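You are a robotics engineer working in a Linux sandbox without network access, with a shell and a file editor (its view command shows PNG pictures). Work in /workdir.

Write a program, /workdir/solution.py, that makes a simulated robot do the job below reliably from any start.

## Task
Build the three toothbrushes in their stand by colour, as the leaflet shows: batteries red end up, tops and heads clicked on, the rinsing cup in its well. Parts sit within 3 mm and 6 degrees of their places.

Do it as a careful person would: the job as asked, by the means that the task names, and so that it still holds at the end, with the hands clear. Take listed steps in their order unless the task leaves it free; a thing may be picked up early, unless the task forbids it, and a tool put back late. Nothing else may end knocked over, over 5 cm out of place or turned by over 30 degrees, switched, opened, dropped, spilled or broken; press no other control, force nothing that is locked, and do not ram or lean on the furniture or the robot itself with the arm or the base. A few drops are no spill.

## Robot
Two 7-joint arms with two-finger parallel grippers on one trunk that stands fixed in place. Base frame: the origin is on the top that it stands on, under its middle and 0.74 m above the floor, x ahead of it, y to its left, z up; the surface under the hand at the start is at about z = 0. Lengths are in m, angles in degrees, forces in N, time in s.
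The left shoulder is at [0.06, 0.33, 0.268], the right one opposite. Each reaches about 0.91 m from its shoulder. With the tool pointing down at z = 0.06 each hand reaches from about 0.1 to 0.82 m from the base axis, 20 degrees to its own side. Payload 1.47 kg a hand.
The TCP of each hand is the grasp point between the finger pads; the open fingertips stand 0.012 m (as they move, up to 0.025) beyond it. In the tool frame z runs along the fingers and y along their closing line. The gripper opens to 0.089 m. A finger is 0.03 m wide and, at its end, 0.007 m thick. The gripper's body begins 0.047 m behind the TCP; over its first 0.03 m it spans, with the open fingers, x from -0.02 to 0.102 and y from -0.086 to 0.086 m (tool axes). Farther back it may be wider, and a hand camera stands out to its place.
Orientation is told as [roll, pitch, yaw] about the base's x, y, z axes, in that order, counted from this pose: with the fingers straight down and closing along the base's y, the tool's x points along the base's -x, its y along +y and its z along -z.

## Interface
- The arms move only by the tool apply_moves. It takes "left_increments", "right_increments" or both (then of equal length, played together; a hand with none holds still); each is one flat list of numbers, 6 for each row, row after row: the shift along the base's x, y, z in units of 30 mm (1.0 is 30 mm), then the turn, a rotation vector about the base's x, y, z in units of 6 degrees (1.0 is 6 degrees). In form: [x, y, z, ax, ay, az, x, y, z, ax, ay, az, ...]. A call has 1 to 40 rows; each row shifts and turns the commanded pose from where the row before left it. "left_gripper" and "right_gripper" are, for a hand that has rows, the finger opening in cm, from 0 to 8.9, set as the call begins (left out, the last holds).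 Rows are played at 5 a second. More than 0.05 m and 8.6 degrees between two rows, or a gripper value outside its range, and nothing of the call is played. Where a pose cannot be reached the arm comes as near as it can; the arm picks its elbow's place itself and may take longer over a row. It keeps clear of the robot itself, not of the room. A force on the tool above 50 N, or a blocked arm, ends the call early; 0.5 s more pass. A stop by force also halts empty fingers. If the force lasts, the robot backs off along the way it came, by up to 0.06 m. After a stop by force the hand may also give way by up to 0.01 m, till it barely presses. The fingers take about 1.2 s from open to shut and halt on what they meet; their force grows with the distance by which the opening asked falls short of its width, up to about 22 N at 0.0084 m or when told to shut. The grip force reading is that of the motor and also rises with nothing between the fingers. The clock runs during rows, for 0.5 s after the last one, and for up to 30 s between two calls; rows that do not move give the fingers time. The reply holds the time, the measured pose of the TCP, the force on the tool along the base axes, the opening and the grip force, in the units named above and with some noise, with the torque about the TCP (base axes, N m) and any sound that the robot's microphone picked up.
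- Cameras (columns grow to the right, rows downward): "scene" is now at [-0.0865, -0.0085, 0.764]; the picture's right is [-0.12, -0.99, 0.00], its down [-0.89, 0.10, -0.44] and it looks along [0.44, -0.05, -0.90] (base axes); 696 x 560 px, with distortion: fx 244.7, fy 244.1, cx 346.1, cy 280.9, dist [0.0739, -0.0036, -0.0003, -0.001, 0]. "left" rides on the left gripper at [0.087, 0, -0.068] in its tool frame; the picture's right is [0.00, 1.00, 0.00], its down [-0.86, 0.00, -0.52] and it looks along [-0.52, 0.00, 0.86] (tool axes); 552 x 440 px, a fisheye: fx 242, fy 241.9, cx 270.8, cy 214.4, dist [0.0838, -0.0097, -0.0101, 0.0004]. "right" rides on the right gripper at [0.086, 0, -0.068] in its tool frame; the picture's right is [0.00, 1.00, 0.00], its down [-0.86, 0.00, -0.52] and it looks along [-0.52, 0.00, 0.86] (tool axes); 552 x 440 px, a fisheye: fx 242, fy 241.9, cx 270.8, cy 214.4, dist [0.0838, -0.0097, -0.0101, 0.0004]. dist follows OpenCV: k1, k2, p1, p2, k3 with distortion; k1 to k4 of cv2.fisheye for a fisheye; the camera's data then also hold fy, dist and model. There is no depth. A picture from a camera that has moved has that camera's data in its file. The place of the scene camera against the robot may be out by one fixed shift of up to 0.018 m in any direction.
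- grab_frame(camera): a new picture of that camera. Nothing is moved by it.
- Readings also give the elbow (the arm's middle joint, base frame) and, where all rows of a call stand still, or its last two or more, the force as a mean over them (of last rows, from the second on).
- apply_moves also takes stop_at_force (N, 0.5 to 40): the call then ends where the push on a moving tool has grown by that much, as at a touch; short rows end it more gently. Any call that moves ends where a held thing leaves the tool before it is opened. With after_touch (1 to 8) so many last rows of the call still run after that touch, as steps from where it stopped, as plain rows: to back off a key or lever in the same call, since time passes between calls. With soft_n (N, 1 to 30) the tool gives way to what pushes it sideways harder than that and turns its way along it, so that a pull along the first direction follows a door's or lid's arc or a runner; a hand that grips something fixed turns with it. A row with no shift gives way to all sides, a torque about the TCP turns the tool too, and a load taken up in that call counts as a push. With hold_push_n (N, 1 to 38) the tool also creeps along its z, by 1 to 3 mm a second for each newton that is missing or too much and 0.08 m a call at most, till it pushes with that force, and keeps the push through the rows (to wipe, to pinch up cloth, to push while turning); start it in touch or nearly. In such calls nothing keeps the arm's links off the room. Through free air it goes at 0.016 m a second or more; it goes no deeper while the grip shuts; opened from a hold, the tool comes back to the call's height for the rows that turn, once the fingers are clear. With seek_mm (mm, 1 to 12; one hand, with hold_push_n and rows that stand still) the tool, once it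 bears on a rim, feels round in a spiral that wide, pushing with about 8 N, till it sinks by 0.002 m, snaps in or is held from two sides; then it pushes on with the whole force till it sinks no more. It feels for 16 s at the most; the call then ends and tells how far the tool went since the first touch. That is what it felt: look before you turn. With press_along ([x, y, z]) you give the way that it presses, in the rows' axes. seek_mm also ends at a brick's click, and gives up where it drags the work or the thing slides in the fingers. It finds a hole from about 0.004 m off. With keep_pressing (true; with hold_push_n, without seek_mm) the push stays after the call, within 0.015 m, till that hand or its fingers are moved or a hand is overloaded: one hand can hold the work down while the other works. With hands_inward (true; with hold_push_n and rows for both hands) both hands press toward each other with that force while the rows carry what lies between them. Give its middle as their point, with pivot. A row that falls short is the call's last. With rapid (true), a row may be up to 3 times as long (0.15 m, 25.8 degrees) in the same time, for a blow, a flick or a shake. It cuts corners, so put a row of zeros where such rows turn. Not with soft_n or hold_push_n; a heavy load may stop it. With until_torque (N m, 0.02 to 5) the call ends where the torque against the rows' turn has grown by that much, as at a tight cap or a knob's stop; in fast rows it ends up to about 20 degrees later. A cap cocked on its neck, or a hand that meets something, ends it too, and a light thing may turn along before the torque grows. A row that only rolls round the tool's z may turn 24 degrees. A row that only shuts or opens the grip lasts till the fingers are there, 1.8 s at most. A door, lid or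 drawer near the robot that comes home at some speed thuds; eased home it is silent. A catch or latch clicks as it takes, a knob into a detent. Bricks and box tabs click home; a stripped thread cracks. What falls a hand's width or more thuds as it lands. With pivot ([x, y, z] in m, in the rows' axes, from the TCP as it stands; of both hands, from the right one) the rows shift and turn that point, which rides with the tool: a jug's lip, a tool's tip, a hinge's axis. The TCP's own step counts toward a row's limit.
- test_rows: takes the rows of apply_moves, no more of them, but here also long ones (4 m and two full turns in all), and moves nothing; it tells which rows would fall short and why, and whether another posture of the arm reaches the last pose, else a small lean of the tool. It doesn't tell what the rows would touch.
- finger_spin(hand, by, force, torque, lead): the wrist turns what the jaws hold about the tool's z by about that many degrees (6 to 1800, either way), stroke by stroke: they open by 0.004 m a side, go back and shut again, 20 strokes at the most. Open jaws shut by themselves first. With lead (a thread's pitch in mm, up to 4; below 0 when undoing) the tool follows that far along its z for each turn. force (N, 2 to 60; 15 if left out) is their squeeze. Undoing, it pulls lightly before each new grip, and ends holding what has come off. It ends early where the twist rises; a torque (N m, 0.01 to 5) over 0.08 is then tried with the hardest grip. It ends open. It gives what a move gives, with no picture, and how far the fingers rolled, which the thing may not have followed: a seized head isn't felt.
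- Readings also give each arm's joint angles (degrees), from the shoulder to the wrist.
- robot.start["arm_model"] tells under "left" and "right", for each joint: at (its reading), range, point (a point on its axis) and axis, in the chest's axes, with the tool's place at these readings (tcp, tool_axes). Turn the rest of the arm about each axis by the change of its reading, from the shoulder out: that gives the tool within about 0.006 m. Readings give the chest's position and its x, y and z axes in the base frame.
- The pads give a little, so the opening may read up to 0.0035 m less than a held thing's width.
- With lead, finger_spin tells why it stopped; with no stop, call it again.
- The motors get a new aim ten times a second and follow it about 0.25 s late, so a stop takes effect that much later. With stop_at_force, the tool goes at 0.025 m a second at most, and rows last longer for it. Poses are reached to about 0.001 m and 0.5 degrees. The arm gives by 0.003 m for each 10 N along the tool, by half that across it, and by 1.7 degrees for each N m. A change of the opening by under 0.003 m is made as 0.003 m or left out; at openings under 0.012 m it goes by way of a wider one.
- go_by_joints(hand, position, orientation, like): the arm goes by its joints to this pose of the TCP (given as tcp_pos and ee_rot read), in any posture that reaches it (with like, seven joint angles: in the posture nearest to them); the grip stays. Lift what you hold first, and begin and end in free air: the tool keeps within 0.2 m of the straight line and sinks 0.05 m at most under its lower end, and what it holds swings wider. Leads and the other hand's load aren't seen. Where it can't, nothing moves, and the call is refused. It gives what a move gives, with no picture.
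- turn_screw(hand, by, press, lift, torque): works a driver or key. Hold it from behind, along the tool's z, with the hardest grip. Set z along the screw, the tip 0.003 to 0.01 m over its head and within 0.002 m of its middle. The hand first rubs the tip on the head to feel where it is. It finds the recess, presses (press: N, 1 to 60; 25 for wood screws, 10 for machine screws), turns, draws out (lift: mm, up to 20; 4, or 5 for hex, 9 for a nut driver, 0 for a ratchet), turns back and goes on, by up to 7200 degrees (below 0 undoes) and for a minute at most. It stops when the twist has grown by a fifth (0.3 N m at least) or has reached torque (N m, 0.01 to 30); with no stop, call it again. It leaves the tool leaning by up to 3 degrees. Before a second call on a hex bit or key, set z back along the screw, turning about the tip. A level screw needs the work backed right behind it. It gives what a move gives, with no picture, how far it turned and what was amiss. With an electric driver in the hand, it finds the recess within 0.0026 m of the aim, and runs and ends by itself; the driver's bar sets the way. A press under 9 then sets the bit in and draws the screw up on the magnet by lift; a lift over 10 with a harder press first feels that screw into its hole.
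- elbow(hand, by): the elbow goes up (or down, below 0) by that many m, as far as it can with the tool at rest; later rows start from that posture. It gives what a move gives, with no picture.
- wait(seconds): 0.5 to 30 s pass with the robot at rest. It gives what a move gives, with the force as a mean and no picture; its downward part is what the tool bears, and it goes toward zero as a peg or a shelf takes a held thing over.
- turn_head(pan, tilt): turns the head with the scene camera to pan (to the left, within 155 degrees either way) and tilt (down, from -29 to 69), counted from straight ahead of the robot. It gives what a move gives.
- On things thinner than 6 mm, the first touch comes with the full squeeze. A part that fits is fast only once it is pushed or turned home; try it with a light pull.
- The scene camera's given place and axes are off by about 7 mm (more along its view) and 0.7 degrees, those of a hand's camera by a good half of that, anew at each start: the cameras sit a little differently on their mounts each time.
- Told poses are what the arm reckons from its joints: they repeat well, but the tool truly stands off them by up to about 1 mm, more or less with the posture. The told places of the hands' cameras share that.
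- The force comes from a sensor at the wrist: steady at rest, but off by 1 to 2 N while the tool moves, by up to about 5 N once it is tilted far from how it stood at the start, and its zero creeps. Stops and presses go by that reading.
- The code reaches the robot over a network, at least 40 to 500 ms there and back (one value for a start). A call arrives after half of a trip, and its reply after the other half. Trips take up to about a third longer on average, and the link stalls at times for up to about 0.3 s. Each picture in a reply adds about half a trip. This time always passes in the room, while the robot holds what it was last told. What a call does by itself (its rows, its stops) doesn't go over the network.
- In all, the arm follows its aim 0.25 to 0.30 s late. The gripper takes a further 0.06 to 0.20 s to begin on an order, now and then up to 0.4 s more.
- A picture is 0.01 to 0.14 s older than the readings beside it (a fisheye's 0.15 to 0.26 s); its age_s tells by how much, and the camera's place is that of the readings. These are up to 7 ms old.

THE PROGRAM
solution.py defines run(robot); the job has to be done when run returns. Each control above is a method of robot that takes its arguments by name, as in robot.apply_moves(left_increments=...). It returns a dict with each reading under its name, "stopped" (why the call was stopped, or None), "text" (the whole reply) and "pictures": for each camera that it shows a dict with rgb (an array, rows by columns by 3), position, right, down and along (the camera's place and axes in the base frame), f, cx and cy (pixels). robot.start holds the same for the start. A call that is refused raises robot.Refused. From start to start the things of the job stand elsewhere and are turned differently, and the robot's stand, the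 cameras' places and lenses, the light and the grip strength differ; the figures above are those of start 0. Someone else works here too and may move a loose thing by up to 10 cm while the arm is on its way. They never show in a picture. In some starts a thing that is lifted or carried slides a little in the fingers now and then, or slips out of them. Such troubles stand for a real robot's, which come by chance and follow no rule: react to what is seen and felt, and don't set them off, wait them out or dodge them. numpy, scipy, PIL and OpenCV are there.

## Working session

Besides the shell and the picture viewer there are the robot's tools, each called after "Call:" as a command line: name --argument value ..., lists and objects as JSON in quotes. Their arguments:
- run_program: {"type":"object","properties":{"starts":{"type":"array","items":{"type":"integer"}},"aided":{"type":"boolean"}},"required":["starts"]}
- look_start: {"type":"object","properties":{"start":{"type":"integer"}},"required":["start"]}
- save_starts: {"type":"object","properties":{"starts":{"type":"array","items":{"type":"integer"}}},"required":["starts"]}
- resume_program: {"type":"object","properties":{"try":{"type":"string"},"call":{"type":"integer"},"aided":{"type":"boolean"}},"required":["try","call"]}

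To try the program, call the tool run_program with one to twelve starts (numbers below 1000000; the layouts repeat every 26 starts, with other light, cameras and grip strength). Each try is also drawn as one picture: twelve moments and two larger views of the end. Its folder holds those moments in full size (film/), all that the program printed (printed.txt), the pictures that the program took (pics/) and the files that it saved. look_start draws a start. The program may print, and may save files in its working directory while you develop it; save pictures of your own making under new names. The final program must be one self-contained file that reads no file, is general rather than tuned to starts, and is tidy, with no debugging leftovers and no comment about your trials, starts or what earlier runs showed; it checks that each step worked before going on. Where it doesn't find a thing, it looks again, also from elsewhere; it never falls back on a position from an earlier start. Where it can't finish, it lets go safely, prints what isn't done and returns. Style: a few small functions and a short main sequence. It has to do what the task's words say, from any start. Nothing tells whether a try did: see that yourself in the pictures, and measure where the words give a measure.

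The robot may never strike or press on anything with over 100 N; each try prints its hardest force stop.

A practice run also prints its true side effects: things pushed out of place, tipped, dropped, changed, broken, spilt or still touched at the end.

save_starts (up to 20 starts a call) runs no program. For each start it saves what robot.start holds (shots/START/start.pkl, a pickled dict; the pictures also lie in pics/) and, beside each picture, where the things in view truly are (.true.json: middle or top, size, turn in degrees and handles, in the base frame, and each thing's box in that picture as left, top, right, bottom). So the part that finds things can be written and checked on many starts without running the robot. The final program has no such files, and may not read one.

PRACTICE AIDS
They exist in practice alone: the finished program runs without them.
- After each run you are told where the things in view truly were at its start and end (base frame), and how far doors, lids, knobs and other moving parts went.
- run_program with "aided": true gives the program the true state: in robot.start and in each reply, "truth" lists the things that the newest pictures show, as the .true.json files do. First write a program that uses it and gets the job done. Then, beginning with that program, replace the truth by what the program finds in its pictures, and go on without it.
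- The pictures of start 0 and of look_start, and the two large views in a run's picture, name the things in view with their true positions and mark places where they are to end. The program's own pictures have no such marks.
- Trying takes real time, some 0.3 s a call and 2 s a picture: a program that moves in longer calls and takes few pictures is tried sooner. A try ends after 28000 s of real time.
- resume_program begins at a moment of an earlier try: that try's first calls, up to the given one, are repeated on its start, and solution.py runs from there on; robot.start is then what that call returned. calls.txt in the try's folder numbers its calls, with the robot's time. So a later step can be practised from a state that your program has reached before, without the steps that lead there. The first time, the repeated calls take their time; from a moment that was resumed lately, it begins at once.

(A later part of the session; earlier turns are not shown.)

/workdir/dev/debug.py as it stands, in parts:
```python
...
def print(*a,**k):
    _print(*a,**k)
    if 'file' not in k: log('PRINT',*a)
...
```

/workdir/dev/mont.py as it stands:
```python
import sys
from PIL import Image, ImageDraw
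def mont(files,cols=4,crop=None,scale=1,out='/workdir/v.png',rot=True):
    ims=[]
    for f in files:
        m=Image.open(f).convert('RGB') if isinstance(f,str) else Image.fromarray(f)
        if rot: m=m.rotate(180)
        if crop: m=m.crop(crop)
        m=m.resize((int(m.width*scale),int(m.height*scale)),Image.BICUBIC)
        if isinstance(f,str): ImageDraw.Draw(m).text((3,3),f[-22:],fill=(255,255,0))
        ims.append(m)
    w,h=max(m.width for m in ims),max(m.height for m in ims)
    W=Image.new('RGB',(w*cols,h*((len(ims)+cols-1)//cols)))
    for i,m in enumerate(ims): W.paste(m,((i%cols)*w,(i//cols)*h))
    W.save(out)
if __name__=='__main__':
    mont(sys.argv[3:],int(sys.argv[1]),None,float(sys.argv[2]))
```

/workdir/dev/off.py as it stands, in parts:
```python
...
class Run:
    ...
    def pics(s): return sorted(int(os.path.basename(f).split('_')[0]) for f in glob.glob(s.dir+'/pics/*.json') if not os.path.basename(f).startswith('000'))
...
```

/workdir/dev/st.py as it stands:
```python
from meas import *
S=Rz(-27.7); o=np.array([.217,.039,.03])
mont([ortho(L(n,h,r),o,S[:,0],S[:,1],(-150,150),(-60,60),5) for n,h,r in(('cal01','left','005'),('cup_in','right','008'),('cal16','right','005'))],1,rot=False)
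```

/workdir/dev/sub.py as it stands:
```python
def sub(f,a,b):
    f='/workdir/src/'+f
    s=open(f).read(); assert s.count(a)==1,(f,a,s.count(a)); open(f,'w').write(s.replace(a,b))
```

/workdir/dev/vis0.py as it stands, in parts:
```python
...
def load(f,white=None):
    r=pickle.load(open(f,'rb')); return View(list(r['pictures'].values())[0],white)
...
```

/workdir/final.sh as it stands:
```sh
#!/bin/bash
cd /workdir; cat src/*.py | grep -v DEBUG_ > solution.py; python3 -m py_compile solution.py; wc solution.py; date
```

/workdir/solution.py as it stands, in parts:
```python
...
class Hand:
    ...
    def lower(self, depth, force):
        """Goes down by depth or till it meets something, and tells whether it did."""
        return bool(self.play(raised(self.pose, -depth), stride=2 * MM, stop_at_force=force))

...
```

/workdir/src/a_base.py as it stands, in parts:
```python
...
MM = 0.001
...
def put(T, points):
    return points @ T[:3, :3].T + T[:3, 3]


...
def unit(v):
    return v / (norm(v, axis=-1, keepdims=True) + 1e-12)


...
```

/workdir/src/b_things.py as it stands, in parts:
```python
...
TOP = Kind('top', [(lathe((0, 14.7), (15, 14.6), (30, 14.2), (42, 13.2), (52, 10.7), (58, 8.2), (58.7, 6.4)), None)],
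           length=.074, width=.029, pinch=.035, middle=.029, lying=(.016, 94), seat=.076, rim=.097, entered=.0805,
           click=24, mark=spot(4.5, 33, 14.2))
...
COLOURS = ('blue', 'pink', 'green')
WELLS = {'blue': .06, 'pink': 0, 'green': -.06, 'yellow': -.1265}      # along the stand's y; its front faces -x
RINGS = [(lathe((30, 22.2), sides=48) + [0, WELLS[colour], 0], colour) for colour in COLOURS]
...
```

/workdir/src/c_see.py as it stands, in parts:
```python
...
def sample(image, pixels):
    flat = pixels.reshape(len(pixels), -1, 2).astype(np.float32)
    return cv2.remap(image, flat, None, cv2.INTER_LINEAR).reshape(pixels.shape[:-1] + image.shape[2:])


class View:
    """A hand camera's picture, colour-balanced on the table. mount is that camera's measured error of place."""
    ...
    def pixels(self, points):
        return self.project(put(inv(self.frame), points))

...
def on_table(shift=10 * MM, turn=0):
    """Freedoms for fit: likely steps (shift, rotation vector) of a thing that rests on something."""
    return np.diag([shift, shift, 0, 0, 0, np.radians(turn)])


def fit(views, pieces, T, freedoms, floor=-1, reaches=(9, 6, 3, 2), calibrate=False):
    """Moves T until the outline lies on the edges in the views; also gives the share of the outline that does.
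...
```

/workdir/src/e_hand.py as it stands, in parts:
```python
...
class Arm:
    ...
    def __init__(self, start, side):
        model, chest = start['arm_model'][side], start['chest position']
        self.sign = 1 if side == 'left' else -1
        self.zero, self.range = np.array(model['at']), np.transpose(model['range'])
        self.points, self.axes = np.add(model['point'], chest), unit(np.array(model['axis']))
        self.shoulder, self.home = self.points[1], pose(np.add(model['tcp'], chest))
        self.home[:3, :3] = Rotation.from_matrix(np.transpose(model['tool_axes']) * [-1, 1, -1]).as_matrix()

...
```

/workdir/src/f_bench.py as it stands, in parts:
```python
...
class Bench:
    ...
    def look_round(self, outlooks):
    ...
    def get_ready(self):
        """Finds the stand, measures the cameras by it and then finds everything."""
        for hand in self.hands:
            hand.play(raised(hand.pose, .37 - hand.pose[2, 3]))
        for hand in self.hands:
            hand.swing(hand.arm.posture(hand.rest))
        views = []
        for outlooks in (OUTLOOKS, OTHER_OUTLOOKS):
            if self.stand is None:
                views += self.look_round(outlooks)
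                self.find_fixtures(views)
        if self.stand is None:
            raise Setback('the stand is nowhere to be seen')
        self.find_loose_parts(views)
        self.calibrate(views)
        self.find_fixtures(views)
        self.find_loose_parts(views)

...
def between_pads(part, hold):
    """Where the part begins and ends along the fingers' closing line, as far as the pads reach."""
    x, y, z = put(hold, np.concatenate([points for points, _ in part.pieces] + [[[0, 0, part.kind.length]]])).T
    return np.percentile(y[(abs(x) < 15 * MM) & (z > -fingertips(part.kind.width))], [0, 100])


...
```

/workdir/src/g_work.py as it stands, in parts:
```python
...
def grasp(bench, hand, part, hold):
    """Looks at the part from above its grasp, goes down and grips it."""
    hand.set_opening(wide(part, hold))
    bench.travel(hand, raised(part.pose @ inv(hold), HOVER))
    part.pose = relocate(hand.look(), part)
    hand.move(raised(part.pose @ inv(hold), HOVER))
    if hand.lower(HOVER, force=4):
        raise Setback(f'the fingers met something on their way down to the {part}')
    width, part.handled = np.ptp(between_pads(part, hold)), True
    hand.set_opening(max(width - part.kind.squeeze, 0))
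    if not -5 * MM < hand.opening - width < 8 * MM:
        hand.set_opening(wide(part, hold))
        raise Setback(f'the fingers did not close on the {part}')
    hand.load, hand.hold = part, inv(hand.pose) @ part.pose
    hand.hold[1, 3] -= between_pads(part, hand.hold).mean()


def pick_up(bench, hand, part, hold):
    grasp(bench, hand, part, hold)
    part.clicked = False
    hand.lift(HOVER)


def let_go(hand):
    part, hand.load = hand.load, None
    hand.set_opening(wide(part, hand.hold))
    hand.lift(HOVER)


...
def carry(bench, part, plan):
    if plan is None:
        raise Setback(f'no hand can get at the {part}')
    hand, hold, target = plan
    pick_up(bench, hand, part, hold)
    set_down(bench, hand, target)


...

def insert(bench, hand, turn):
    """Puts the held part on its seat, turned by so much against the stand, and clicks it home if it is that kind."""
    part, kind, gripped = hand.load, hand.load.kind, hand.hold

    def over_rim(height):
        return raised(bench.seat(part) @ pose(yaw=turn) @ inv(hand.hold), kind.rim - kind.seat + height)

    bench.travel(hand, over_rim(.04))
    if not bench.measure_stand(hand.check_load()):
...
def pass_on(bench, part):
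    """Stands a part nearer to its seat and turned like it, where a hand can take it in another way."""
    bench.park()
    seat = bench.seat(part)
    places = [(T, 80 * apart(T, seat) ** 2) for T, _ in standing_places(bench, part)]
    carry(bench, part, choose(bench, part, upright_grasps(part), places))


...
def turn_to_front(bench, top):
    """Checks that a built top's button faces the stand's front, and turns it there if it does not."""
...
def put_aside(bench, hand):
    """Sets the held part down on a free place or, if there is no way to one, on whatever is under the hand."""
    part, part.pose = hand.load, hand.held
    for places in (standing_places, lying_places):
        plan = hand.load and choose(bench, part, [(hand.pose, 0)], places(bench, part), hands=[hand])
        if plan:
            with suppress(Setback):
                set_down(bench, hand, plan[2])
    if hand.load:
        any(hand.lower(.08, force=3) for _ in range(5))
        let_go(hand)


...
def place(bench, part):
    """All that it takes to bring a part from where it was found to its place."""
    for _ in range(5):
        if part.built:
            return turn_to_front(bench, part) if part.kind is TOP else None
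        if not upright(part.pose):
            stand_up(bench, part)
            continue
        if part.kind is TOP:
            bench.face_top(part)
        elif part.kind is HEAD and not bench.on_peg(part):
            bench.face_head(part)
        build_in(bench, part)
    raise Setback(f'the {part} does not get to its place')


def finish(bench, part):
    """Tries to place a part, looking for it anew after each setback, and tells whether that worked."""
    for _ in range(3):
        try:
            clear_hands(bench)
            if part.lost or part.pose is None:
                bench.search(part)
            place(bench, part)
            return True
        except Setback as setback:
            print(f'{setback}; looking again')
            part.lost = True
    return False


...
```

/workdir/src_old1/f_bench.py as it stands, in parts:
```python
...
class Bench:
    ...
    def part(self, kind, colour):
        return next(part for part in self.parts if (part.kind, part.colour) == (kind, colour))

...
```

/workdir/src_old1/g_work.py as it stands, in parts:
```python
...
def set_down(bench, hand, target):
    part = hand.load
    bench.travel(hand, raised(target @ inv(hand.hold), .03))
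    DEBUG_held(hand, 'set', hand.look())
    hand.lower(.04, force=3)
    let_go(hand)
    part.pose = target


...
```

```bash
cd /workdir && cat dev/off.py | head -60; grep -n "126\|cup" dev/meas.py dev/st.py | head
```

```text
import sys,pickle,glob,time,json
sys.path[:0]=['/workdir','/workdir/dev']
import numpy as np,cv2
from mont import mont
np.set_printoptions(suppress=True,linewidth=220,precision=2)
import os
exec(''.join(open(f).read() for f in sorted(glob.glob('/workdir/src/*.py'))))
SETS={int(f.split('start')[1].split('/')[0]):f for f in glob.glob('/workdir/runs/01[01]_*/views.pkl')}
def dataset(s):
    o=pickle.load(open(SETS[s],'rb')); M={'left':np.eye(4),'right':np.eye(4)}
    V=[]
    for x in o:
        v=View(x['pic'],M[x['side']]); v.side=x['side']; v.tag=x['tag']; V.append(v)
    T={}
    for x in o:
        for t in x['truth']: T[(t['name'],tuple(t['centre']))]=t
    return V,list(T.values())
def u8(v): return np.clip(v.rgb*255,0,255).astype(np.uint8)
def classes(v):
    im=np.zeros(v.rgb.shape,np.uint8)+90
    for c,col in dict(white=(255,255,255),dark=(0,0,0),wood=(150,80,20),blue=(0,0,255),green=(0,200,0),pink=(255,100,200),red=(255,0,0),yellow=(255,255,0)).items(): im[v.mask(c)>0]=col
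    return im
def overlay(v,items,scale=3,pad=30):
    im=cv2.resize(u8(v),None,fx=scale,fy=scale,interpolation=cv2.INTER_CUBIC); U=[]
    for pieces,T in items:
        for P,N in outline(pieces,inv(v.frame)@T):
            if not len(P): continue
            uv=(v.project(P)+.5)*scale-.5; U.append(uv)
            for u in uv: cv2.circle(im,(int(round(u[0])),int(round(u[1]))),1,(255,255,255),-1)
    U=np.concatenate(U); a=np.maximum(U.min(0)-pad,0).astype(int); b=(U.max(0)+pad).astype(int)
    return im[a[1]:b[1],a[0]:b[0]]
def true_stand(T):
    st=[t for t in T if 'stand' in t['name']][0]
    return pose(np.array([*st['centre'][:2],0])+pose(yaw=st['yaw'])[:3,:3]@[-.0368,.0044,0],st['yaw']+90)
from PIL import Image
class Run:
    def __init__(s,name):
        s.dir=glob.glob(f'/workdir/runs/{name}*')[0]; d=pickle.load(open(s.dir+'/record.pkl','rb')); s.rec=d['record']; s.mounts=d['mounts']; s.stand=d['stand']
    def view(s,n):
        grabs=[int(l.split()[0]) for l in open(s.dir+'/calls.txt') if 'grab_frame' in l]
        f=glob.glob(f'{s.dir}/pics/{s.pics()[grabs.index(n)]:03d}_*.json')[0]; p=json.load(open(f)); side=f.split('_')[-1][:-5]
        p['rgb']=np.array(Image.open(f[:-5]+'.png').convert('RGB'))
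        v=View(p,s.mounts[side].copy()); v.side=side; return v
    def pics(s): return sorted(int(os.path.basename(f).split('_')[0]) for f in glob.glob(s.dir+'/pics/*.json') if not os.path.basename(f).startswith('000'))
KINDS={k.name:k for k in (GRIP,BATTERY,TOP,HEAD,CUP)}
def part_of(r): return Part(KINDS[r['kind']],r['colour'],r['T'])
NAME={'grip':'brush grip','top':'motor top','head':'brush head','cup':'cup','battery':'battery'}
def true_err(part,T,truth):
    c=put(T,np.array([0,0,part.kind.length/2]))
    L=[t for t in truth if NAME[part.kind.name] in t['name'] and (part.kind in(BATTERY,CUP) or part.colour in t['name'])]
    t=min(L,key=lambda t:norm(c-t['centre'])); e=np.array(t['centre'])-c
    if part.kind is HEAD: e=e+T[:3,0]*.0025
    return e,wrapped(t['yaw']+90-yaw_of(T)),t['tilt']
dev/meas.py:20:     side(L('head24','right'),[.3975,-.226,0],(-25,25),(10,110)),ortho(L('head23','right'),[.4,-.126,.083],np.array([1.,0,0]),np.array([0,1.,0]),(-25,25),(-25,25)),
dev/meas.py:21:     side(L('head22','right'),[.543,-.172,0],(-25,25),(-10,90)),side(L('cup25','right'),[.231,-.31,0],(-35,35),(-10,110),6)]
dev/st.py:3:mont([ortho(L(n,h,r),o,S[:,0],S[:,1],(-150,150),(-60,60),5) for n,h,r in(('cal01','left','005'),('cup_in','right','008'),('cal16','right','005'))],1,rot=False)
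```

```bash
cd /workdir && cat > dev/t44.py <<'EOF'
from off import *
ims=[]
for name in ('035_start26','035_start47','035_start70','032_start59'):
    R=Run(name); best=[]
    for n in R.pics()[:45]:
        f=glob.glob(f'{R.dir}/pics/{n:03d}_*.json')[0]; p=json.load(open(f)); side=f.split('_')[-1][:-5]
        if side=='scene': continue
        c=put(R.stand,np.array([0,-.09,.03])); d=c-np.array(p['position'])
        if unit(d)@p['along']>.8: best.append((norm(d[:2])+.3*norm(d),f,side))
    _,f,side=min(best); p=json.load(open(f)); p['rgb']=np.array(Image.open(f[:-5]+'.png').convert('RGB')); v=View(p,R.mounts[side].copy())
    T,m=fit([v],RINGS,R.stand,on_table(3*MM,turn=1),.029,(7,5,3,2))
    k=6; ys=np.arange(-172,-25,1/k); xs=np.arange(-35,35,1/k)
    P=np.stack([*np.meshgrid(xs,ys,indexing='ij'),np.full((len(xs),len(ys)),30.)],-1)*MM
    im=np.clip(sample(v.rgb,v.pixels(put(T,P)))*255*.9,0,255).astype(np.uint8).copy()
    for y,r in((-126.5,26),(-60,16.5),(-60,22.2)):
        for a in np.arange(0,6.28,.12): cv2.circle(im,(int((y+r*np.cos(a)+172)*k),int((r*np.sin(a)+35)*k)),1,(255,0,0),-1)
    ims.append(im)
Image.fromarray(np.vstack([np.hstack(ims[:2]),np.hstack(ims[2:])])).save('/workdir/v.png')
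EOF
cd dev && python3 t44.py
```

```text
(no output)
```

View /workdir/v.png

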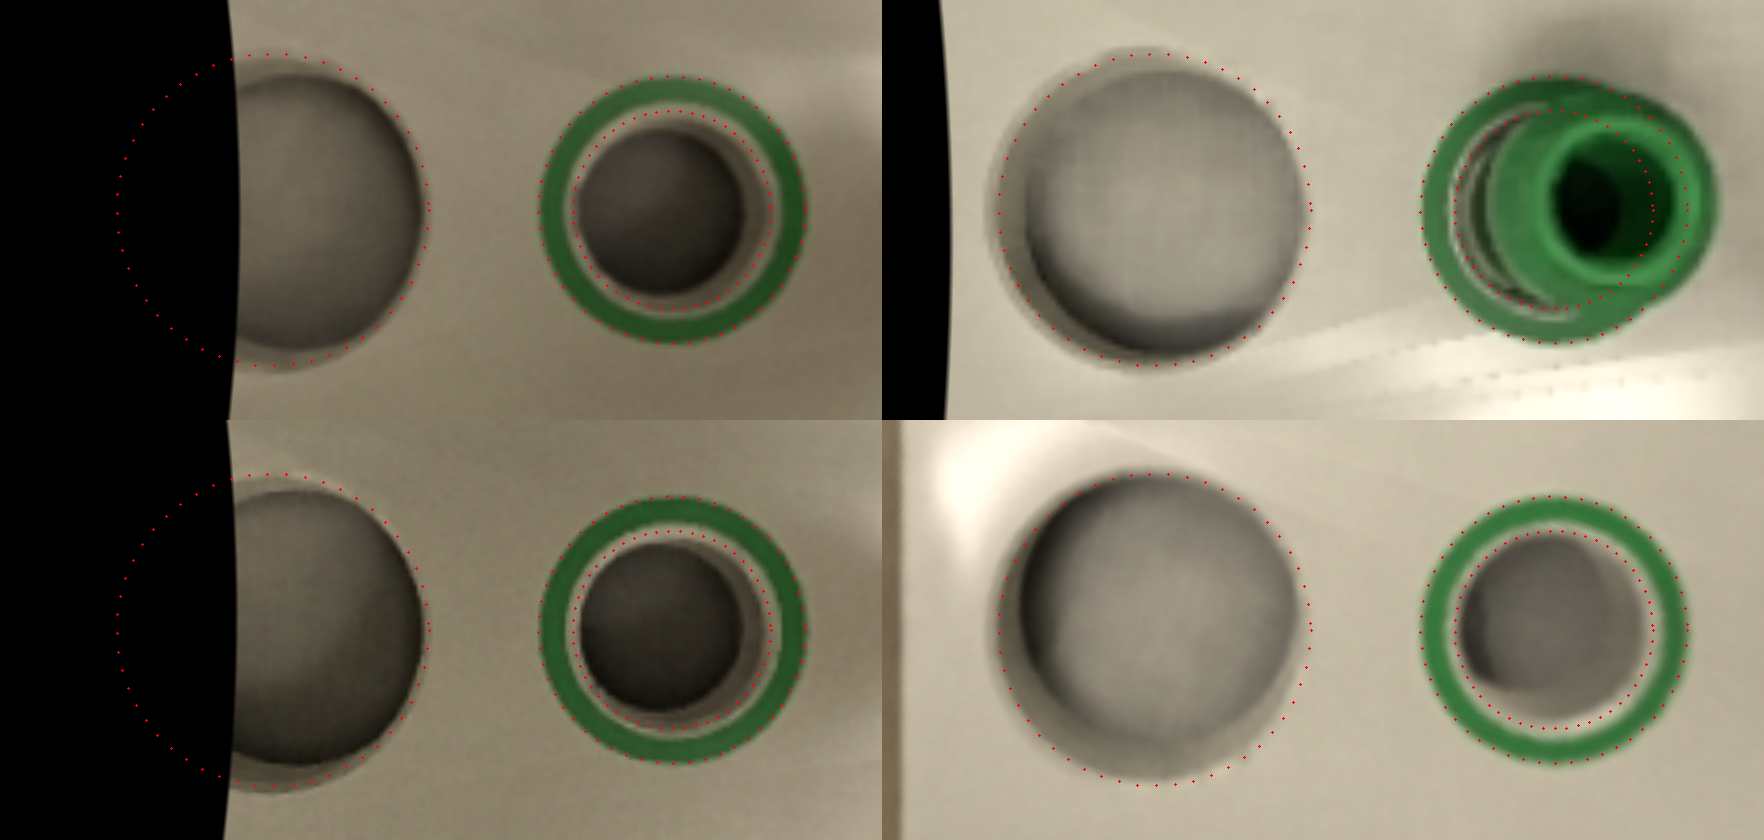

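```bash
cd /workdir/dev && python3 - <<'EOF'
from sub import sub
sub('b_things.py',"'yellow': -.1265}      #","'yellow': -.128}       #")
sub('f_bench.py',"""            if self.stand is None:
                views += self.look_round(outlooks)
""","""            if any(T is None for T in (self.stand, self.block, self.leaflet)):
                views += self.look_round(outlooks)
""")
sub('g_work.py',"""    width, part.handled = np.ptp(between_pads(part, hold)), True
""","""    part.handled = True
    width = np.ptp(between_pads(part, hold))
""")
sub('g_work.py',"""    part, part.pose = hand.load, hand.held
""","""    part = hand.load
    part.pose = hand.held
""")
sub('g_work.py',"""        any(hand.lower(.08, force=3) for _ in range(5))
        let_go(hand)
""","""        for _ in range(5):
            if hand.lower(.08, force=3):
                break
        let_go(hand)
""")
sub('g_work.py',"""    if plan is None:
        return pass_on(bench, part)
""","""    if plan is None:
        pass_on(bench, part)
        return
""")
sub('g_work.py',"""        if part.built:
            return turn_to_front(bench, part) if part.kind is TOP else None
""","""        if part.built:
            if part.kind is TOP:
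                turn_to_front(bench, part)
            return
""")
sub('g_work.py',"""    except Setback as setback:
        print(f'giving up: {setback}')
        with suppress(Setback):
""","""    except (Setback, robot.Refused) as trouble:
        print(f'giving up: {trouble}')
        with suppress(Setback, robot.Refused):
""")
sub('g_work.py',"""def pick_up(bench, hand, part, hold):
""","""def pick_up(bench, hand, part, hold):
""")
sub('g_work.py',"""def insert(bench, hand, turn):""","""def insert(bench, hand, turn):""")
EOF
cd .. && ./final.sh && sed -n '/^def put_aside/,$p' solution.py
```

```text
 1332  8164 64889 solution.py
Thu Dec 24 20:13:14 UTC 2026
def put_aside(bench, hand):
    """Sets the held part down on a free place or, if there is no way to one, on whatever is under the hand."""
    part = hand.load
    part.pose = hand.held
    for places in (standing_places, lying_places):
        plan = hand.load and choose(bench, part, [(hand.pose, 0)], places(bench, part), hands=[hand])
        if plan:
            with suppress(Setback):
                set_down(bench, hand, plan[2])
    if hand.load:
        for _ in range(5):
            if hand.lower(.08, force=3):
                break
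        let_go(hand)


def clear_hands(bench):
    """Lifts the hands out of whatever they were doing, sets down what they hold and parks them."""
    for hand in bench.hands:
        if hand.load and (hand.load.built or hand.load.clicked):
            let_go(hand)
        if hand.pose[2, 3] < .25:
            hand.play(raised(hand.pose, HOVER), stride=.02)
        if hand.load:
            put_aside(bench, hand)
    bench.park()


def place(bench, part):
    """All that it takes to bring a part from where it was found to its place."""
    for _ in range(5):
        if part.built:
            if part.kind is TOP:
                turn_to_front(bench, part)
            return
        if not upright(part.pose):
            stand_up(bench, part)
            continue
        if part.kind is TOP:
            bench.face_top(part)
        elif part.kind is HEAD and not bench.on_peg(part):
            bench.face_head(part)
        build_in(bench, part)
    raise Setback(f'the {part} does not get to its place')


def finish(bench, part):
    """Tries to place a part, looking for it anew after each setback, and tells whether that worked."""
    for _ in range(3):
        try:
            clear_hands(bench)
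            if part.lost or part.pose is None:
                bench.search(part)
            place(bench, part)
            return True
        except Setback as setback:
            print(f'{setback}; looking again')
            part.lost = True
    return False


def do_step(bench, parts):
    """Places the parts of one step of the leaflet. One that gives trouble waits till the others are out of its way."""
    for _ in range(3):
        parts = [part for part in parts if not finish(bench, part)]
    if parts:
        raise Setback(f'the {parts[0]} cannot be built in')


def check_result(bench):
    """Looks once more at the heads and the cup, and puts right what is not in its place."""
    for part in bench.parts:
        if part.kind in (HEAD, CUP) and not bench.shows_seated(bench.look_at(bench.seat(part)), part):
            part.lost = True
            do_step(bench, [part])


def run(robot):
    bench = Bench(robot)
    try:
        bench.get_ready()
        for kind in (GRIP, BATTERY, TOP, HEAD, CUP):
            do_step(bench, [part for part in bench.parts if part.kind is kind])
        check_result(bench)
    except (Setback, robot.Refused) as trouble:
        print(f'giving up: {trouble}')
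        with suppress(Setback, robot.Refused):
            clear_hands(bench)
    missing = ', '.join(str(part) for part in bench.parts if part.lost or not part.built)
    print(f'not done: {missing}' if missing else 'the toothbrushes are built and the cup is in its well')
```

Call:
run_program --starts '[126,127,128,129,1000,1001,1002,1003,1004,1005,1006,1007]'

```text
start 126: the program ran to its end; ended at 1053 s after 620 calls; force stops 0; side effects: none; picture: runs/040_start126/film.png
truly, at the start (base frame, m): toothbrush stand middle [0.234, 0.054, 0.015], turned -153.0 degrees; rinsing cup middle [0.243, -0.409, 0.041], turned -134.0 degrees; blue brush grip middle [0.49, 0.265, 0.037], turned 84.0 degrees; battery middle [0.401, -0.001, 0.025], turned -96.0 degrees; pink brush grip middle [0.414, 0.157, 0.037], turned 19.0 degrees; battery middle [0.23, -0.185, 0.025], turned -110.0 degrees; green brush grip middle [0.432, -0.06, 0.037], turned 148.0 degrees; battery middle [0.172, -0.165, 0.025], turned 72.0 degrees; blue motor top middle [0.451, 0.379, 0.014], turned 13.0 degrees; blue brush head middle [0.437, -0.217, 0.054], turned -102.0 degrees; pink motor top middle [0.27, 0.211, 0.014], turned -1.0 degrees; pink brush head middle [0.427, -0.266, 0.054], turned -102.0 degrees; green motor top middle [0.321, 0.327, 0.014], turned 153.0 degrees; green brush head middle [0.447, -0.168, 0.054], turned -102.0 degrees; parts block middle [0.411, -0.212, 0.016], turned -102.0 degrees; leaflet middle [0.615, 0.012, 0.133], turned -85.0 degrees
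truly, at the end (base frame, m): toothbrush stand middle [0.234, 0.054, 0.015], turned -153.0 degrees; rinsing cup middle [0.155, 0.01, 0.051], turned 96.0 degrees; blue brush grip middle [0.323, 0.095, 0.047], turned 51.0 degrees; pink brush grip middle [0.268, 0.067, 0.047], turned 1.0 degrees; green brush grip middle [0.215, 0.04, 0.047], turned 129.0 degrees; blue motor top middle [0.323, 0.095, 0.113], turned -153.0 degrees; blue brush head middle [0.322, 0.097, 0.171], turned -152.0 degrees; pink motor top middle [0.268, 0.067, 0.113], turned -153.0 degrees; pink brush head middle [0.268, 0.069, 0.171], turned -154.0 degrees; green motor top middle [0.215, 0.04, 0.113], turned -152.0 degrees; green brush head middle [0.215, 0.042, 0.171], turned -152.0 degrees; parts block middle [0.411, -0.21, 0.016], turned -101.0 degrees
the toothbrushes are built and the cup is in its well

start 127: the program ran to its end; ended at 1462 s after 785 calls; force stops 0; side effects: none; picture: runs/040_start127/film.png
truly, at the start (base frame, m): toothbrush stand middle [0.198, -0.153, 0.015], turned 4.0 degrees; rinsing cup middle [0.408, -0.525, 0.041], turned 22.0 degrees; blue brush grip middle [0.276, 0.052, 0.037], turned -27.0 degrees; battery middle [0.299, -0.024, 0.025], turned 134.0 degrees; pink brush grip middle [0.388, 0.195, 0.037], turned -95.0 degrees; battery middle [0.417, -0.449, 0.025], turned 26.0 degrees; green brush grip middle [0.383, 0.148, 0.037], turned 84.0 degrees; battery middle [0.318, -0.243, 0.025], turned 70.0 degrees; blue motor top middle [0.278, 0.273, 0.014], turned -147.0 degrees; blue brush head middle [0.469, -0.272, 0.054], turned -72.0 degrees; pink motor top middle [0.452, 0.104, 0.014], turned 107.0 degrees; pink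 brush head middle [0.485, -0.319, 0.054], turned -72.0 degrees; green motor top middle [0.146, 0.1, 0.014], turned -41.0 degrees; green brush head middle [0.454, -0.224, 0.054], turned -72.0 degrees; parts block middle [0.444, -0.28, 0.016], turned -72.0 degrees; leaflet middle [0.653, -0.066, 0.133], turned -87.0 degrees
truly, at the end (base frame, m): toothbrush stand middle [0.198, -0.153, 0.015], turned 4.0 degrees; rinsing cup middle [0.287, -0.142, 0.051], turned 56.0 degrees; blue brush grip middle [0.101, -0.155, 0.047], turned -22.0 degrees; pink brush grip middle [0.16, -0.151, 0.047], turned -4.0 degrees; green brush grip middle [0.22, -0.147, 0.047], turned 73.0 degrees; blue motor top middle [0.101, -0.155, 0.113], turned 4.0 degrees; blue brush head middle [0.101, -0.156, 0.171], turned 4.0 degrees; pink motor top middle [0.16, -0.151, 0.113], turned 3.0 degrees; pink brush head middle [0.16, -0.153, 0.171], turned 4.0 degrees; green motor top middle [0.22, -0.147, 0.113], turned 3.0 degrees; green brush head middle [0.22, -0.148, 0.171], turned 4.0 degrees; parts block middle [0.443, -0.279, 0.016], turned -72.0 degrees
the blue top slipped out of the fingers; looking again
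the green top slipped out of the fingers; looking again
the toothbrushes are built and the cup is in its well

start 128: the program ran to its end; ended at 1370 s after 644 calls; force stops 0; side effects: none; picture: runs/040_start128/film.png
truly, at the start (base frame, m): toothbrush stand middle [0.337, -0.008, 0.015], turned -143.0 degrees; rinsing cup middle [0.256, -0.309, 0.041], turned -19.0 degrees; blue brush grip middle [0.281, 0.157, 0.037], turned 38.0 degrees; battery middle [0.525, -0.201, 0.025], turned 62.0 degrees; pink brush grip middle [0.172, 0.396, 0.037], turned 133.0 degrees; battery middle [0.312, -0.184, 0.025], turned 35.0 degrees; green brush grip middle [0.159, 0.193, 0.037], turned 56.0 degrees; battery middle [0.517, -0.139, 0.025], turned -149.0 degrees; blue motor top middle [0.567, 0.32, 0.014], turned 57.0 degrees; blue brush head middle [0.46, -0.259, 0.054], turned -86.0 degrees; pink motor top middle [0.355, 0.18, 0.014], turned 81.0 degrees; pink brush head middle [0.463, -0.308, 0.054], turned -86.0 degrees; green motor top middle [0.445, 0.22, 0.014], turned 26.0 degrees; green brush head middle [0.457, -0.209, 0.054], turned -86.0 degrees; parts block middle [0.434, -0.26, 0.016], turned -86.0 degrees; leaflet middle [0.656, 0.024, 0.133], turned -90.0 degrees
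truly, at the end (base frame, m): toothbrush stand middle [0.337, -0.008, 0.015], turned -143.0 degrees; rinsing cup middle [0.267, -0.065, 0.051], turned 123.0 degrees; blue brush grip middle [0.417, 0.048, 0.047], turned 32.0 degrees; pink brush grip middle [0.369, 0.012, 0.047], turned -9.0 degrees; green brush grip middle [0.321, -0.025, 0.047], turned 127.0 degrees; blue motor top middle [0.417, 0.048, 0.113], turned -142.0 degrees; blue brush head middle [0.416, 0.05, 0.171], turned -143.0 degrees; pink motor top middle [0.369, 0.012, 0.113], turned -142.0 degrees; pink brush head middle [0.368, 0.014, 0.171], turned -143.0 degrees; green motor top middle [0.321, -0.025, 0.113], turned -140.0 degrees; green brush head middle [0.32, -0.023, 0.171], turned -143.0 degrees; parts block middle [0.433, -0.262, 0.016], turned -87.0 degrees
the toothbrushes are built and the cup is in its well

start 129: the program ran to its end; ended at 1245 s after 696 calls; force stops 0; side effects: none; picture: runs/040_start129/film.png
truly, at the start (base frame, m): toothbrush stand middle [0.223, 0.076, 0.015], turned 165.0 degrees; rinsing cup middle [0.289, -0.234, 0.041], turned -122.0 degrees; blue brush grip middle [0.312, 0.303, 0.037], turned 66.0 degrees; battery middle [0.313, -0.068, 0.025], turned 2.0 degrees; pink brush grip middle [0.287, 0.431, 0.037], turned -70.0 degrees; battery middle [0.304, -0.403, 0.025], turned 41.0 degrees; green brush grip middle [0.537, 0.327, 0.037], turned -21.0 degrees; battery middle [0.413, 0.044, 0.025], turned 43.0 degrees; blue motor top middle [0.379, 0.385, 0.014], turned 170.0 degrees; blue brush head middle [0.428, -0.137, 0.054], turned -88.0 degrees; pink motor top middle [0.421, 0.149, 0.014], turned 154.0 degrees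; pink brush head middle [0.43, -0.187, 0.054], turned -88.0 degrees; green motor top middle [0.386, 0.267, 0.014], turned 94.0 degrees; green brush head middle [0.426, -0.087, 0.054], turned -88.0 degrees; leaflet middle [0.586, 0.047, 0.133], turned -90.0 degrees; parts block middle [0.402, -0.138, 0.016], turned -88.0 degrees
truly, at the end (base frame, m): toothbrush stand middle [0.223, 0.076, 0.015], turned 165.0 degrees; rinsing cup middle [0.135, 0.097, 0.051], turned -66.0 degrees; blue brush grip middle [0.316, 0.046, 0.047], turned 20.0 degrees; pink brush grip middle [0.258, 0.063, 0.047], turned -146.0 degrees; green brush grip middle [0.201, 0.079, 0.047], turned -142.0 degrees; blue motor top middle [0.316, 0.046, 0.113], turned 166.0 degrees; blue brush head middle [0.317, 0.048, 0.171], turned 164.0 degrees; pink motor top middle [0.258, 0.063, 0.113], turned 164.0 degrees; pink brush head middle [0.259, 0.064, 0.171], turned 165.0 degrees; green motor top middle [0.201, 0.079, 0.113], turned 167.0 degrees; green brush head middle [0.201, 0.08, 0.171], turned 164.0 degrees
the blue top slipped out of the fingers; looking again
the toothbrushes are built and the cup is in its well

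start 1000: the program ran to its end; ended at 1317 s after 711 calls; force stops 0; side effects: none; picture: runs/040_start1000/film.png
truly, at the start (base frame, m): toothbrush stand middle [0.381, -0.057, 0.015], turned 38.0 degrees; rinsing cup middle [0.237, -0.445, 0.041], turned -162.0 degrees; blue brush grip middle [0.223, 0.291, 0.037], turned 79.0 degrees; battery middle [0.175, -0.256, 0.025], turned -58.0 degrees; pink brush grip middle [0.556, 0.252, 0.037], turned 97.0 degrees; battery middle [0.234, -0.333, 0.025], turned 112.0 degrees; green brush grip middle [0.457, 0.23, 0.037], turned 97.0 degrees; battery middle [0.333, -0.267, 0.025], turned 4.0 degrees; blue motor top middle [0.384, 0.359, 0.014], turned 129.0 degrees; blue brush head middle [0.473, -0.31, 0.054], turned -101.0 degrees; pink motor top middle [0.403, 0.165, 0.014], turned 97.0 degrees; pink brush head middle [0.464, -0.359, 0.054], turned -101.0 degrees; green motor top middle [0.293, 0.223, 0.014], turned -51.0 degrees; green brush head middle [0.482, -0.261, 0.054], turned -101.0 degrees; leaflet middle [0.655, -0.064, 0.133], turned -84.0 degrees; parts block middle [0.447, -0.305, 0.016], turned -101.0 degrees
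truly, at the end (base frame, m): toothbrush stand middle [0.381, -0.057, 0.015], turned 38.0 degrees; rinsing cup middle [0.449, 0.002, 0.051], turned -79.0 degrees; blue brush grip middle [0.302, -0.114, 0.047], turned 103.0 degrees; pink brush grip middle [0.348, -0.077, 0.047], turned 45.0 degrees; green brush grip middle [0.395, -0.039, 0.047], turned 60.0 degrees; blue motor top middle [0.302, -0.114, 0.113], turned 38.0 degrees; blue brush head middle [0.303, -0.115, 0.171], turned 39.0 degrees; pink motor top middle [0.348, -0.077, 0.113], turned 40.0 degrees; pink brush head middle [0.349, -0.078, 0.171], turned 39.0 degrees; green motor top middle [0.395, -0.039, 0.113], turned 38.0 degrees; green brush head middle [0.396, -0.04, 0.171], turned 39.0 degrees; parts block middle [0.446, -0.306, 0.016], turned -101.0 degrees
the pink head slipped out of the fingers; looking again
the toothbrushes are built and the cup is in its well

start 1001: the program ran to its end; ended at 1753 s after 1049 calls; force stops 0; side effects: none; picture: runs/040_start1001/film.png
truly, at the start (base frame, m): toothbrush stand middle [0.231, -0.013, 0.015], turned -164.0 degrees; rinsing cup middle [0.147, -0.463, 0.041], turned -26.0 degrees; blue brush grip middle [0.385, 0.176, 0.037], turned -74.0 degrees; battery middle [0.187, -0.127, 0.025], turned 129.0 degrees; pink brush grip middle [0.403, 0.328, 0.037], turned 44.0 degrees; battery middle [0.386, -0.47, 0.025], turned 18.0 degrees; green brush grip middle [0.482, -0.125, 0.037], turned -173.0 degrees; battery middle [0.221, -0.389, 0.025], turned -31.0 degrees; blue motor top middle [0.483, 0.258, 0.014], turned 3.0 degrees; blue brush head middle [0.473, -0.287, 0.054], turned -95.0 degrees; pink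 motor top middle [0.461, 0.077, 0.014], turned -4.0 degrees; pink brush head middle [0.468, -0.337, 0.054], turned -95.0 degrees; green motor top middle [0.297, 0.166, 0.014], turned 62.0 degrees; green brush head middle [0.477, -0.237, 0.054], turned -95.0 degrees; parts block middle [0.447, -0.285, 0.016], turned -95.0 degrees; leaflet middle [0.652, -0.157, 0.133], turned -97.0 degrees
truly, at the end (base frame, m): toothbrush stand middle [0.231, -0.014, 0.015], turned -164.0 degrees; rinsing cup middle [0.146, -0.043, 0.051], turned -83.0 degrees; blue brush grip middle [0.327, 0.01, 0.047], turned -103.0 degrees; pink brush grip middle [0.268, -0.007, 0.047], turned -14.0 degrees; green brush grip middle [0.21, -0.023, 0.047], turned -140.0 degrees; blue motor top middle [0.327, 0.01, 0.113], turned -164.0 degrees; blue brush head middle [0.326, 0.012, 0.171], turned -164.0 degrees; pink motor top middle [0.268, -0.007, 0.113], turned -163.0 degrees; pink brush head middle [0.268, -0.005, 0.171], turned -164.0 degrees; green motor top middle [0.21, -0.023, 0.113], turned -163.0 degrees; green brush head middle [0.21, -0.022, 0.171], turned -164.0 degrees; parts block middle [0.446, -0.284, 0.016], turned -95.0 degrees
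the pink top slipped out of the fingers; looking again
the blue head has slid in the fingers and may have turned; looking again
the blue head has slid in the fingers and may have turned; looking again
the green head has slid in the fingers and may have turned; looking again
the green head has slid in the fingers and may have turned; looking again
the toothbrushes are built and the cup is in its well

start 1002: the program ran to its end; ended at 1070 s after 642 calls; force stops 0; side effects: none; picture: runs/040_start1002/film.png
truly, at the start (base frame, m): toothbrush stand middle [0.269, 0.014, 0.015], turned 8.0 degrees; rinsing cup middle [0.438, -0.452, 0.041], turned -49.0 degrees; blue brush grip middle [0.51, 0.122, 0.037], turned 42.0 degrees; battery middle [0.467, -0.222, 0.025], turned -101.0 degrees; pink brush grip middle [0.449, -0.008, 0.037], turned -3.0 degrees; battery middle [0.578, -0.161, 0.025], turned -23.0 degrees; green brush grip middle [0.208, 0.255, 0.037], turned 128.0 degrees; battery middle [0.529, -0.233, 0.025], turned 4.0 degrees; blue motor top middle [0.424, 0.247, 0.014], turned 89.0 degrees; blue brush head middle [0.396, -0.249, 0.054], turned -101.0 degrees; pink motor top middle [0.393, 0.149, 0.014], turned 91.0 degrees; pink brush head middle [0.387, -0.298, 0.054], turned -101.0 degrees; green motor top middle [0.497, 0.211, 0.014], turned 34.0 degrees; green brush head middle [0.406, -0.2, 0.054], turned -101.0 degrees; parts block middle [0.37, -0.244, 0.016], turned -101.0 degrees; leaflet middle [0.662, 0.086, 0.133], turned -90.0 degrees
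truly, at the end (base frame, m): toothbrush stand middle [0.269, 0.014, 0.015], turned 8.0 degrees; rinsing cup middle [0.358, 0.03, 0.051], turned 19.0 degrees; blue brush grip middle [0.173, 0.003, 0.047], turned -7.0 degrees; pink brush grip middle [0.232, 0.012, 0.047], turned 19.0 degrees; green brush grip middle [0.292, 0.021, 0.047], turned 137.0 degrees; blue motor top middle [0.173, 0.003, 0.113], turned 8.0 degrees; blue brush head middle [0.173, 0.002, 0.171], turned 9.0 degrees; pink motor top middle [0.232, 0.012, 0.113], turned 8.0 degrees; pink brush head middle [0.232, 0.011, 0.171], turned 9.0 degrees; green motor top middle [0.292, 0.021, 0.113], turned 8.0 degrees; green brush head middle [0.292, 0.019, 0.171], turned 9.0 degrees; parts block middle [0.37, -0.244, 0.016], turned -101.0 degrees
the toothbrushes are built and the cup is in its well

start 1003: the program ran to its end; ended at 1545 s after 925 calls; force stops 0; side effects: none; picture: runs/040_start1003/film.png
truly, at the start (base frame, m): toothbrush stand middle [0.298, 0.16, 0.015], turned 117.0 degrees; rinsing cup middle [0.187, -0.115, 0.041], turned -82.0 degrees; blue brush grip middle [0.461, 0.307, 0.037], turned -172.0 degrees; battery middle [0.431, 0.236, 0.025], turned -32.0 degrees; pink brush grip middle [0.149, 0.474, 0.037], turned 108.0 degrees; battery middle [0.43, -0.303, 0.025], turned -74.0 degrees; green brush grip middle [0.448, 0.118, 0.037], turned 117.0 degrees; battery middle [0.199, -0.173, 0.025], turned -126.0 degrees; blue motor top middle [0.394, 0.466, 0.014], turned -144.0 degrees; blue brush head middle [0.423, -0.15, 0.054], turned -107.0 degrees; pink motor top middle [0.375, 0.346, 0.014], turned -164.0 degrees; pink brush head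 middle [0.408, -0.198, 0.054], turned -107.0 degrees; green motor top middle [0.275, 0.422, 0.014], turned -22.0 degrees; green brush head middle [0.437, -0.102, 0.054], turned -107.0 degrees; leaflet middle [0.609, 0.114, 0.133], turned -91.0 degrees; parts block middle [0.398, -0.143, 0.016], turned -107.0 degrees
truly, at the end (base frame, m): toothbrush stand middle [0.298, 0.16, 0.015], turned 117.0 degrees; rinsing cup middle [0.253, 0.238, 0.051], turned -55.0 degrees; blue brush grip middle [0.338, 0.07, 0.047], turned 156.0 degrees; pink brush grip middle [0.311, 0.124, 0.047], turned -1.0 degrees; green brush grip middle [0.284, 0.177, 0.047], turned 114.0 degrees; blue motor top middle [0.338, 0.07, 0.113], turned 116.0 degrees; blue brush head middle [0.339, 0.071, 0.171], turned 117.0 degrees; pink motor top middle [0.311, 0.124, 0.113], turned 118.0 degrees; pink brush head middle [0.313, 0.125, 0.171], turned 116.0 degrees; green motor top middle [0.284, 0.177, 0.113], turned 117.0 degrees; green brush head middle [0.285, 0.178, 0.171], turned 117.0 degrees
the blue head has slid in the fingers and may have turned; looking again
the pink head has slid in the fingers and may have turned; looking again
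the pink head has slid in the fingers and may have turned; looking again
the toothbrushes are built and the cup is in its well

start 1004: the program ran to its end; ended at 1201 s after 622 calls; force stops 0; side effects: none; picture: runs/040_start1004/film.png
truly, at the start (base frame, m): toothbrush stand middle [0.231, 0.001, 0.015], turned 79.0 degrees; rinsing cup middle [0.356, -0.326, 0.041], turned 28.0 degrees; blue brush grip middle [0.303, 0.208, 0.037], turned -24.0 degrees; battery middle [0.432, 0.054, 0.025], turned 115.0 degrees; pink brush grip middle [0.156, 0.404, 0.037], turned -43.0 degrees; battery middle [0.393, 0.115, 0.025], turned 28.0 degrees; green brush grip middle [0.346, 0.082, 0.037], turned -56.0 degrees; battery middle [0.301, -0.242, 0.025], turned 83.0 degrees; blue motor top middle [0.371, 0.364, 0.014], turned 84.0 degrees; blue brush head middle [0.504, -0.228, 0.054], turned -94.0 degrees; pink motor top middle [0.52, 0.135, 0.014], turned -96.0 degrees; pink brush head middle [0.501, -0.277, 0.054], turned -94.0 degrees; green motor top middle [0.487, 0.297, 0.014], turned -89.0 degrees; green brush head middle [0.508, -0.178, 0.054], turned -94.0 degrees; parts block middle [0.478, -0.226, 0.016], turned -94.0 degrees; leaflet middle [0.665, -0.018, 0.133], turned -88.0 degrees
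truly, at the end (base frame, m): toothbrush stand middle [0.231, 0.001, 0.015], turned 79.0 degrees; rinsing cup middle [0.244, 0.091, 0.051], turned 93.0 degrees; blue brush grip middle [0.208, -0.093, 0.047], turned -79.0 degrees; pink brush grip middle [0.219, -0.035, 0.047], turned -23.0 degrees; green brush grip middle [0.23, 0.024, 0.047], turned -35.0 degrees; blue motor top middle [0.208, -0.093, 0.113], turned 77.0 degrees; blue brush head middle [0.21, -0.094, 0.171], turned 79.0 degrees; pink motor top middle [0.219, -0.035, 0.113], turned 79.0 degrees; pink brush head middle [0.221, -0.035, 0.171], turned 79.0 degrees; green motor top middle [0.23, 0.024, 0.113], turned 80.0 degrees; green brush head middle [0.232, 0.024, 0.171], turned 79.0 degrees; parts block middle [0.477, -0.228, 0.016], turned -94.0 degrees
the toothbrushes are built and the cup is in its well

start 1005: the program ran to its end; ended at 1384 s after 783 calls; force stops 0; side effects: none; picture: runs/040_start1005/film.png
truly, at the start (base frame, m): toothbrush stand middle [0.23, -0.027, 0.015], turned -37.0 degrees; rinsing cup middle [0.185, -0.378, 0.041], turned -91.0 degrees; blue brush grip middle [0.44, 0.195, 0.037], turned 126.0 degrees; battery middle [0.473, 0.06, 0.025], turned -56.0 degrees; pink brush grip middle [0.302, 0.299, 0.037], turned 150.0 degrees; battery middle [0.45, -0.11, 0.025], turned 64.0 degrees; green brush grip middle [0.483, -0.017, 0.037], turned -119.0 degrees; battery middle [0.467, -0.329, 0.025], turned -87.0 degrees; blue motor top middle [0.552, 0.199, 0.014], turned -98.0 degrees; blue brush head middle [0.439, -0.311, 0.054], turned -106.0 degrees; pink motor top middle [0.36, 0.129, 0.014], turned -167.0 degrees; pink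 brush head middle [0.426, -0.359, 0.054], turned -106.0 degrees; green motor top middle [0.372, 0.212, 0.014], turned -112.0 degrees; green brush head middle [0.453, -0.263, 0.054], turned -106.0 degrees; parts block middle [0.414, -0.304, 0.016], turned -106.0 degrees; leaflet middle [0.666, -0.09, 0.133], turned -87.0 degrees
truly, at the end (base frame, m): toothbrush stand middle [0.23, -0.027, 0.015], turned -37.0 degrees; rinsing cup middle [0.305, -0.078, 0.051], turned -83.0 degrees; blue brush grip middle [0.154, 0.035, 0.047], turned 78.0 degrees; pink brush grip middle [0.202, -0.002, 0.047], turned 84.0 degrees; green brush grip middle [0.25, -0.037, 0.047], turned -140.0 degrees; blue motor top middle [0.154, 0.035, 0.113], turned -37.0 degrees; blue brush head middle [0.153, 0.033, 0.171], turned -37.0 degrees; pink motor top middle [0.202, -0.002, 0.113], turned -36.0 degrees; pink brush head middle [0.201, -0.003, 0.171], turned -36.0 degrees; green motor top middle [0.25, -0.037, 0.113], turned -36.0 degrees; green brush head middle [0.249, -0.038, 0.171], turned -37.0 degrees; parts block middle [0.413, -0.304, 0.016], turned -106.0 degrees
the green top slipped out of the fingers; looking again
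the blue head has slid in the fingers and may have turned; looking again
the toothbrushes are built and the cup is in its well

start 1006: the program ran to its end; ended at 1190 s after 697 calls; force stops 0; side effects: none; picture: runs/040_start1006/film.png
truly, at the start (base frame, m): toothbrush stand middle [0.321, -0.047, 0.015], turned -9.0 degrees; rinsing cup middle [0.219, -0.245, 0.041], turned -141.0 degrees; blue brush grip middle [0.414, 0.352, 0.037], turned 122.0 degrees; battery middle [0.262, -0.338, 0.025], turned 116.0 degrees; pink brush grip middle [0.316, 0.143, 0.037], turned -72.0 degrees; battery middle [0.239, -0.145, 0.025], turned 155.0 degrees; green brush grip middle [0.253, 0.179, 0.037], turned -2.0 degrees; battery middle [0.302, -0.263, 0.025], turned -178.0 degrees; blue motor top middle [0.484, 0.345, 0.014], turned 118.0 degrees; blue brush head middle [0.428, -0.264, 0.054], turned -95.0 degrees; pink motor top middle [0.335, 0.218, 0.014], turned 1.0 degrees; pink brush head middle [0.423, -0.314, 0.054], turned -95.0 degrees; green motor top middle [0.438, 0.172, 0.014], turned 60.0 degrees; green brush head middle [0.432, -0.214, 0.054], turned -95.0 degrees; parts block middle [0.401, -0.262, 0.016], turned -95.0 degrees; leaflet middle [0.603, 0.066, 0.133], turned -93.0 degrees
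truly, at the end (base frame, m): toothbrush stand middle [0.321, -0.047, 0.015], turned -9.0 degrees; rinsing cup middle [0.411, -0.056, 0.051], turned -177.0 degrees; blue brush grip middle [0.226, -0.029, 0.047], turned 53.0 degrees; pink brush grip middle [0.285, -0.037, 0.047], turned -96.0 degrees; green brush grip middle [0.344, -0.046, 0.047], turned -20.0 degrees; blue motor top middle [0.226, -0.029, 0.113], turned -8.0 degrees; blue brush head middle [0.225, -0.03, 0.171], turned -8.0 degrees; pink motor top middle [0.285, -0.037, 0.113], turned -8.0 degrees; pink brush head middle [0.284, -0.038, 0.171], turned -8.0 degrees; green motor top middle [0.344, -0.046, 0.113], turned -8.0 degrees; green brush head middle [0.344, -0.047, 0.171], turned -8.0 degrees; parts block middle [0.401, -0.262, 0.016], turned -95.0 degrees
the fingers did not close on the pink top; looking again
the toothbrushes are built and the cup is in its well

start 1007: the program ran to its end; ended at 1535 s after 761 calls; force stops 0; side effects: none; picture: runs/040_start1007/film.png
truly, at the start (base frame, m): toothbrush stand middle [0.273, 0.11, 0.015], turned 134.0 degrees; rinsing cup middle [0.135, -0.193, 0.041], turned 158.0 degrees; blue brush grip middle [0.453, 0.239, 0.037], turned -173.0 degrees; battery middle [0.292, -0.084, 0.025], turned -147.0 degrees; pink brush grip middle [0.192, 0.379, 0.037], turned -141.0 degrees; battery middle [0.238, -0.059, 0.025], turned -41.0 degrees; green brush grip middle [0.285, 0.316, 0.037], turned 105.0 degrees; battery middle [0.339, -0.292, 0.025], turned -5.0 degrees; blue motor top middle [0.416, 0.482, 0.014], turned -61.0 degrees; blue brush head middle [0.497, -0.168, 0.054], turned -96.0 degrees; pink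 motor top middle [0.391, 0.302, 0.014], turned 179.0 degrees; pink brush head middle [0.492, -0.218, 0.054], turned -96.0 degrees; green motor top middle [0.438, 0.415, 0.014], turned 89.0 degrees; green brush head middle [0.503, -0.119, 0.054], turned -96.0 degrees; parts block middle [0.471, -0.166, 0.016], turned -96.0 degrees; leaflet middle [0.66, 0.094, 0.133], turned -91.0 degrees
truly, at the end (base frame, m): toothbrush stand middle [0.273, 0.11, 0.015], turned 134.0 degrees; rinsing cup middle [0.208, 0.173, 0.051], turned -161.0 degrees; blue brush grip middle [0.338, 0.037, 0.047], turned 156.0 degrees; pink brush grip middle [0.297, 0.08, 0.047], turned 157.0 degrees; green brush grip middle [0.256, 0.124, 0.047], turned 48.0 degrees; blue motor top middle [0.338, 0.037, 0.113], turned 135.0 degrees; blue brush head middle [0.339, 0.038, 0.171], turned 134.0 degrees; pink motor top middle [0.297, 0.08, 0.113], turned 134.0 degrees; pink brush head middle [0.298, 0.082, 0.171], turned 134.0 degrees; green motor top middle [0.256, 0.124, 0.113], turned 135.0 degrees; green brush head middle [0.257, 0.125, 0.171], turned 133.0 degrees
the green head does not sit in the fingers as it should; looking again
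the left hand did not get where it was going; looking again
the toothbrushes are built and the cup is in its well
```

```bash
cd /workdir && ls runs/040_start1007/pics/*.png | tail -32 | xargs -n1 basename | tr '\n' ' '; python3 - <<'EOF'
from PIL import Image, ImageDraw
import glob,os
fs=sorted(glob.glob('runs/040_start1007/pics/*.png'))[-34:-4]
W=Image.new('RGB',(6*276,5*220))
for i,f in enumerate(fs):
    im=Image.open(f).resize((276,220)); ImageDraw.Draw(im).text((4,4),os.path.basename(f),fill='white'); W.paste(im,(276*(i%6),220*(i//6)))
W.save('v.png')
EOF
```

```text
611_left.png 625_left.png 628_left.png 631_left.png 634_left.png 638_right.png 642_right.png 645_right.png 648_right.png 654_left.png 662_right.png 673_left.png 681_left.png 691_left.png 702_left.png 713_left.png 732_left.png 735_left.png 738_left.png 741_left.png 746_right.png 749_right.png 752_right.png 755_right.png 762_left.png 772_left.png 783_left.png 790_left.png 798_left.png 805_left.png 812_left.png 820_left.png 
```

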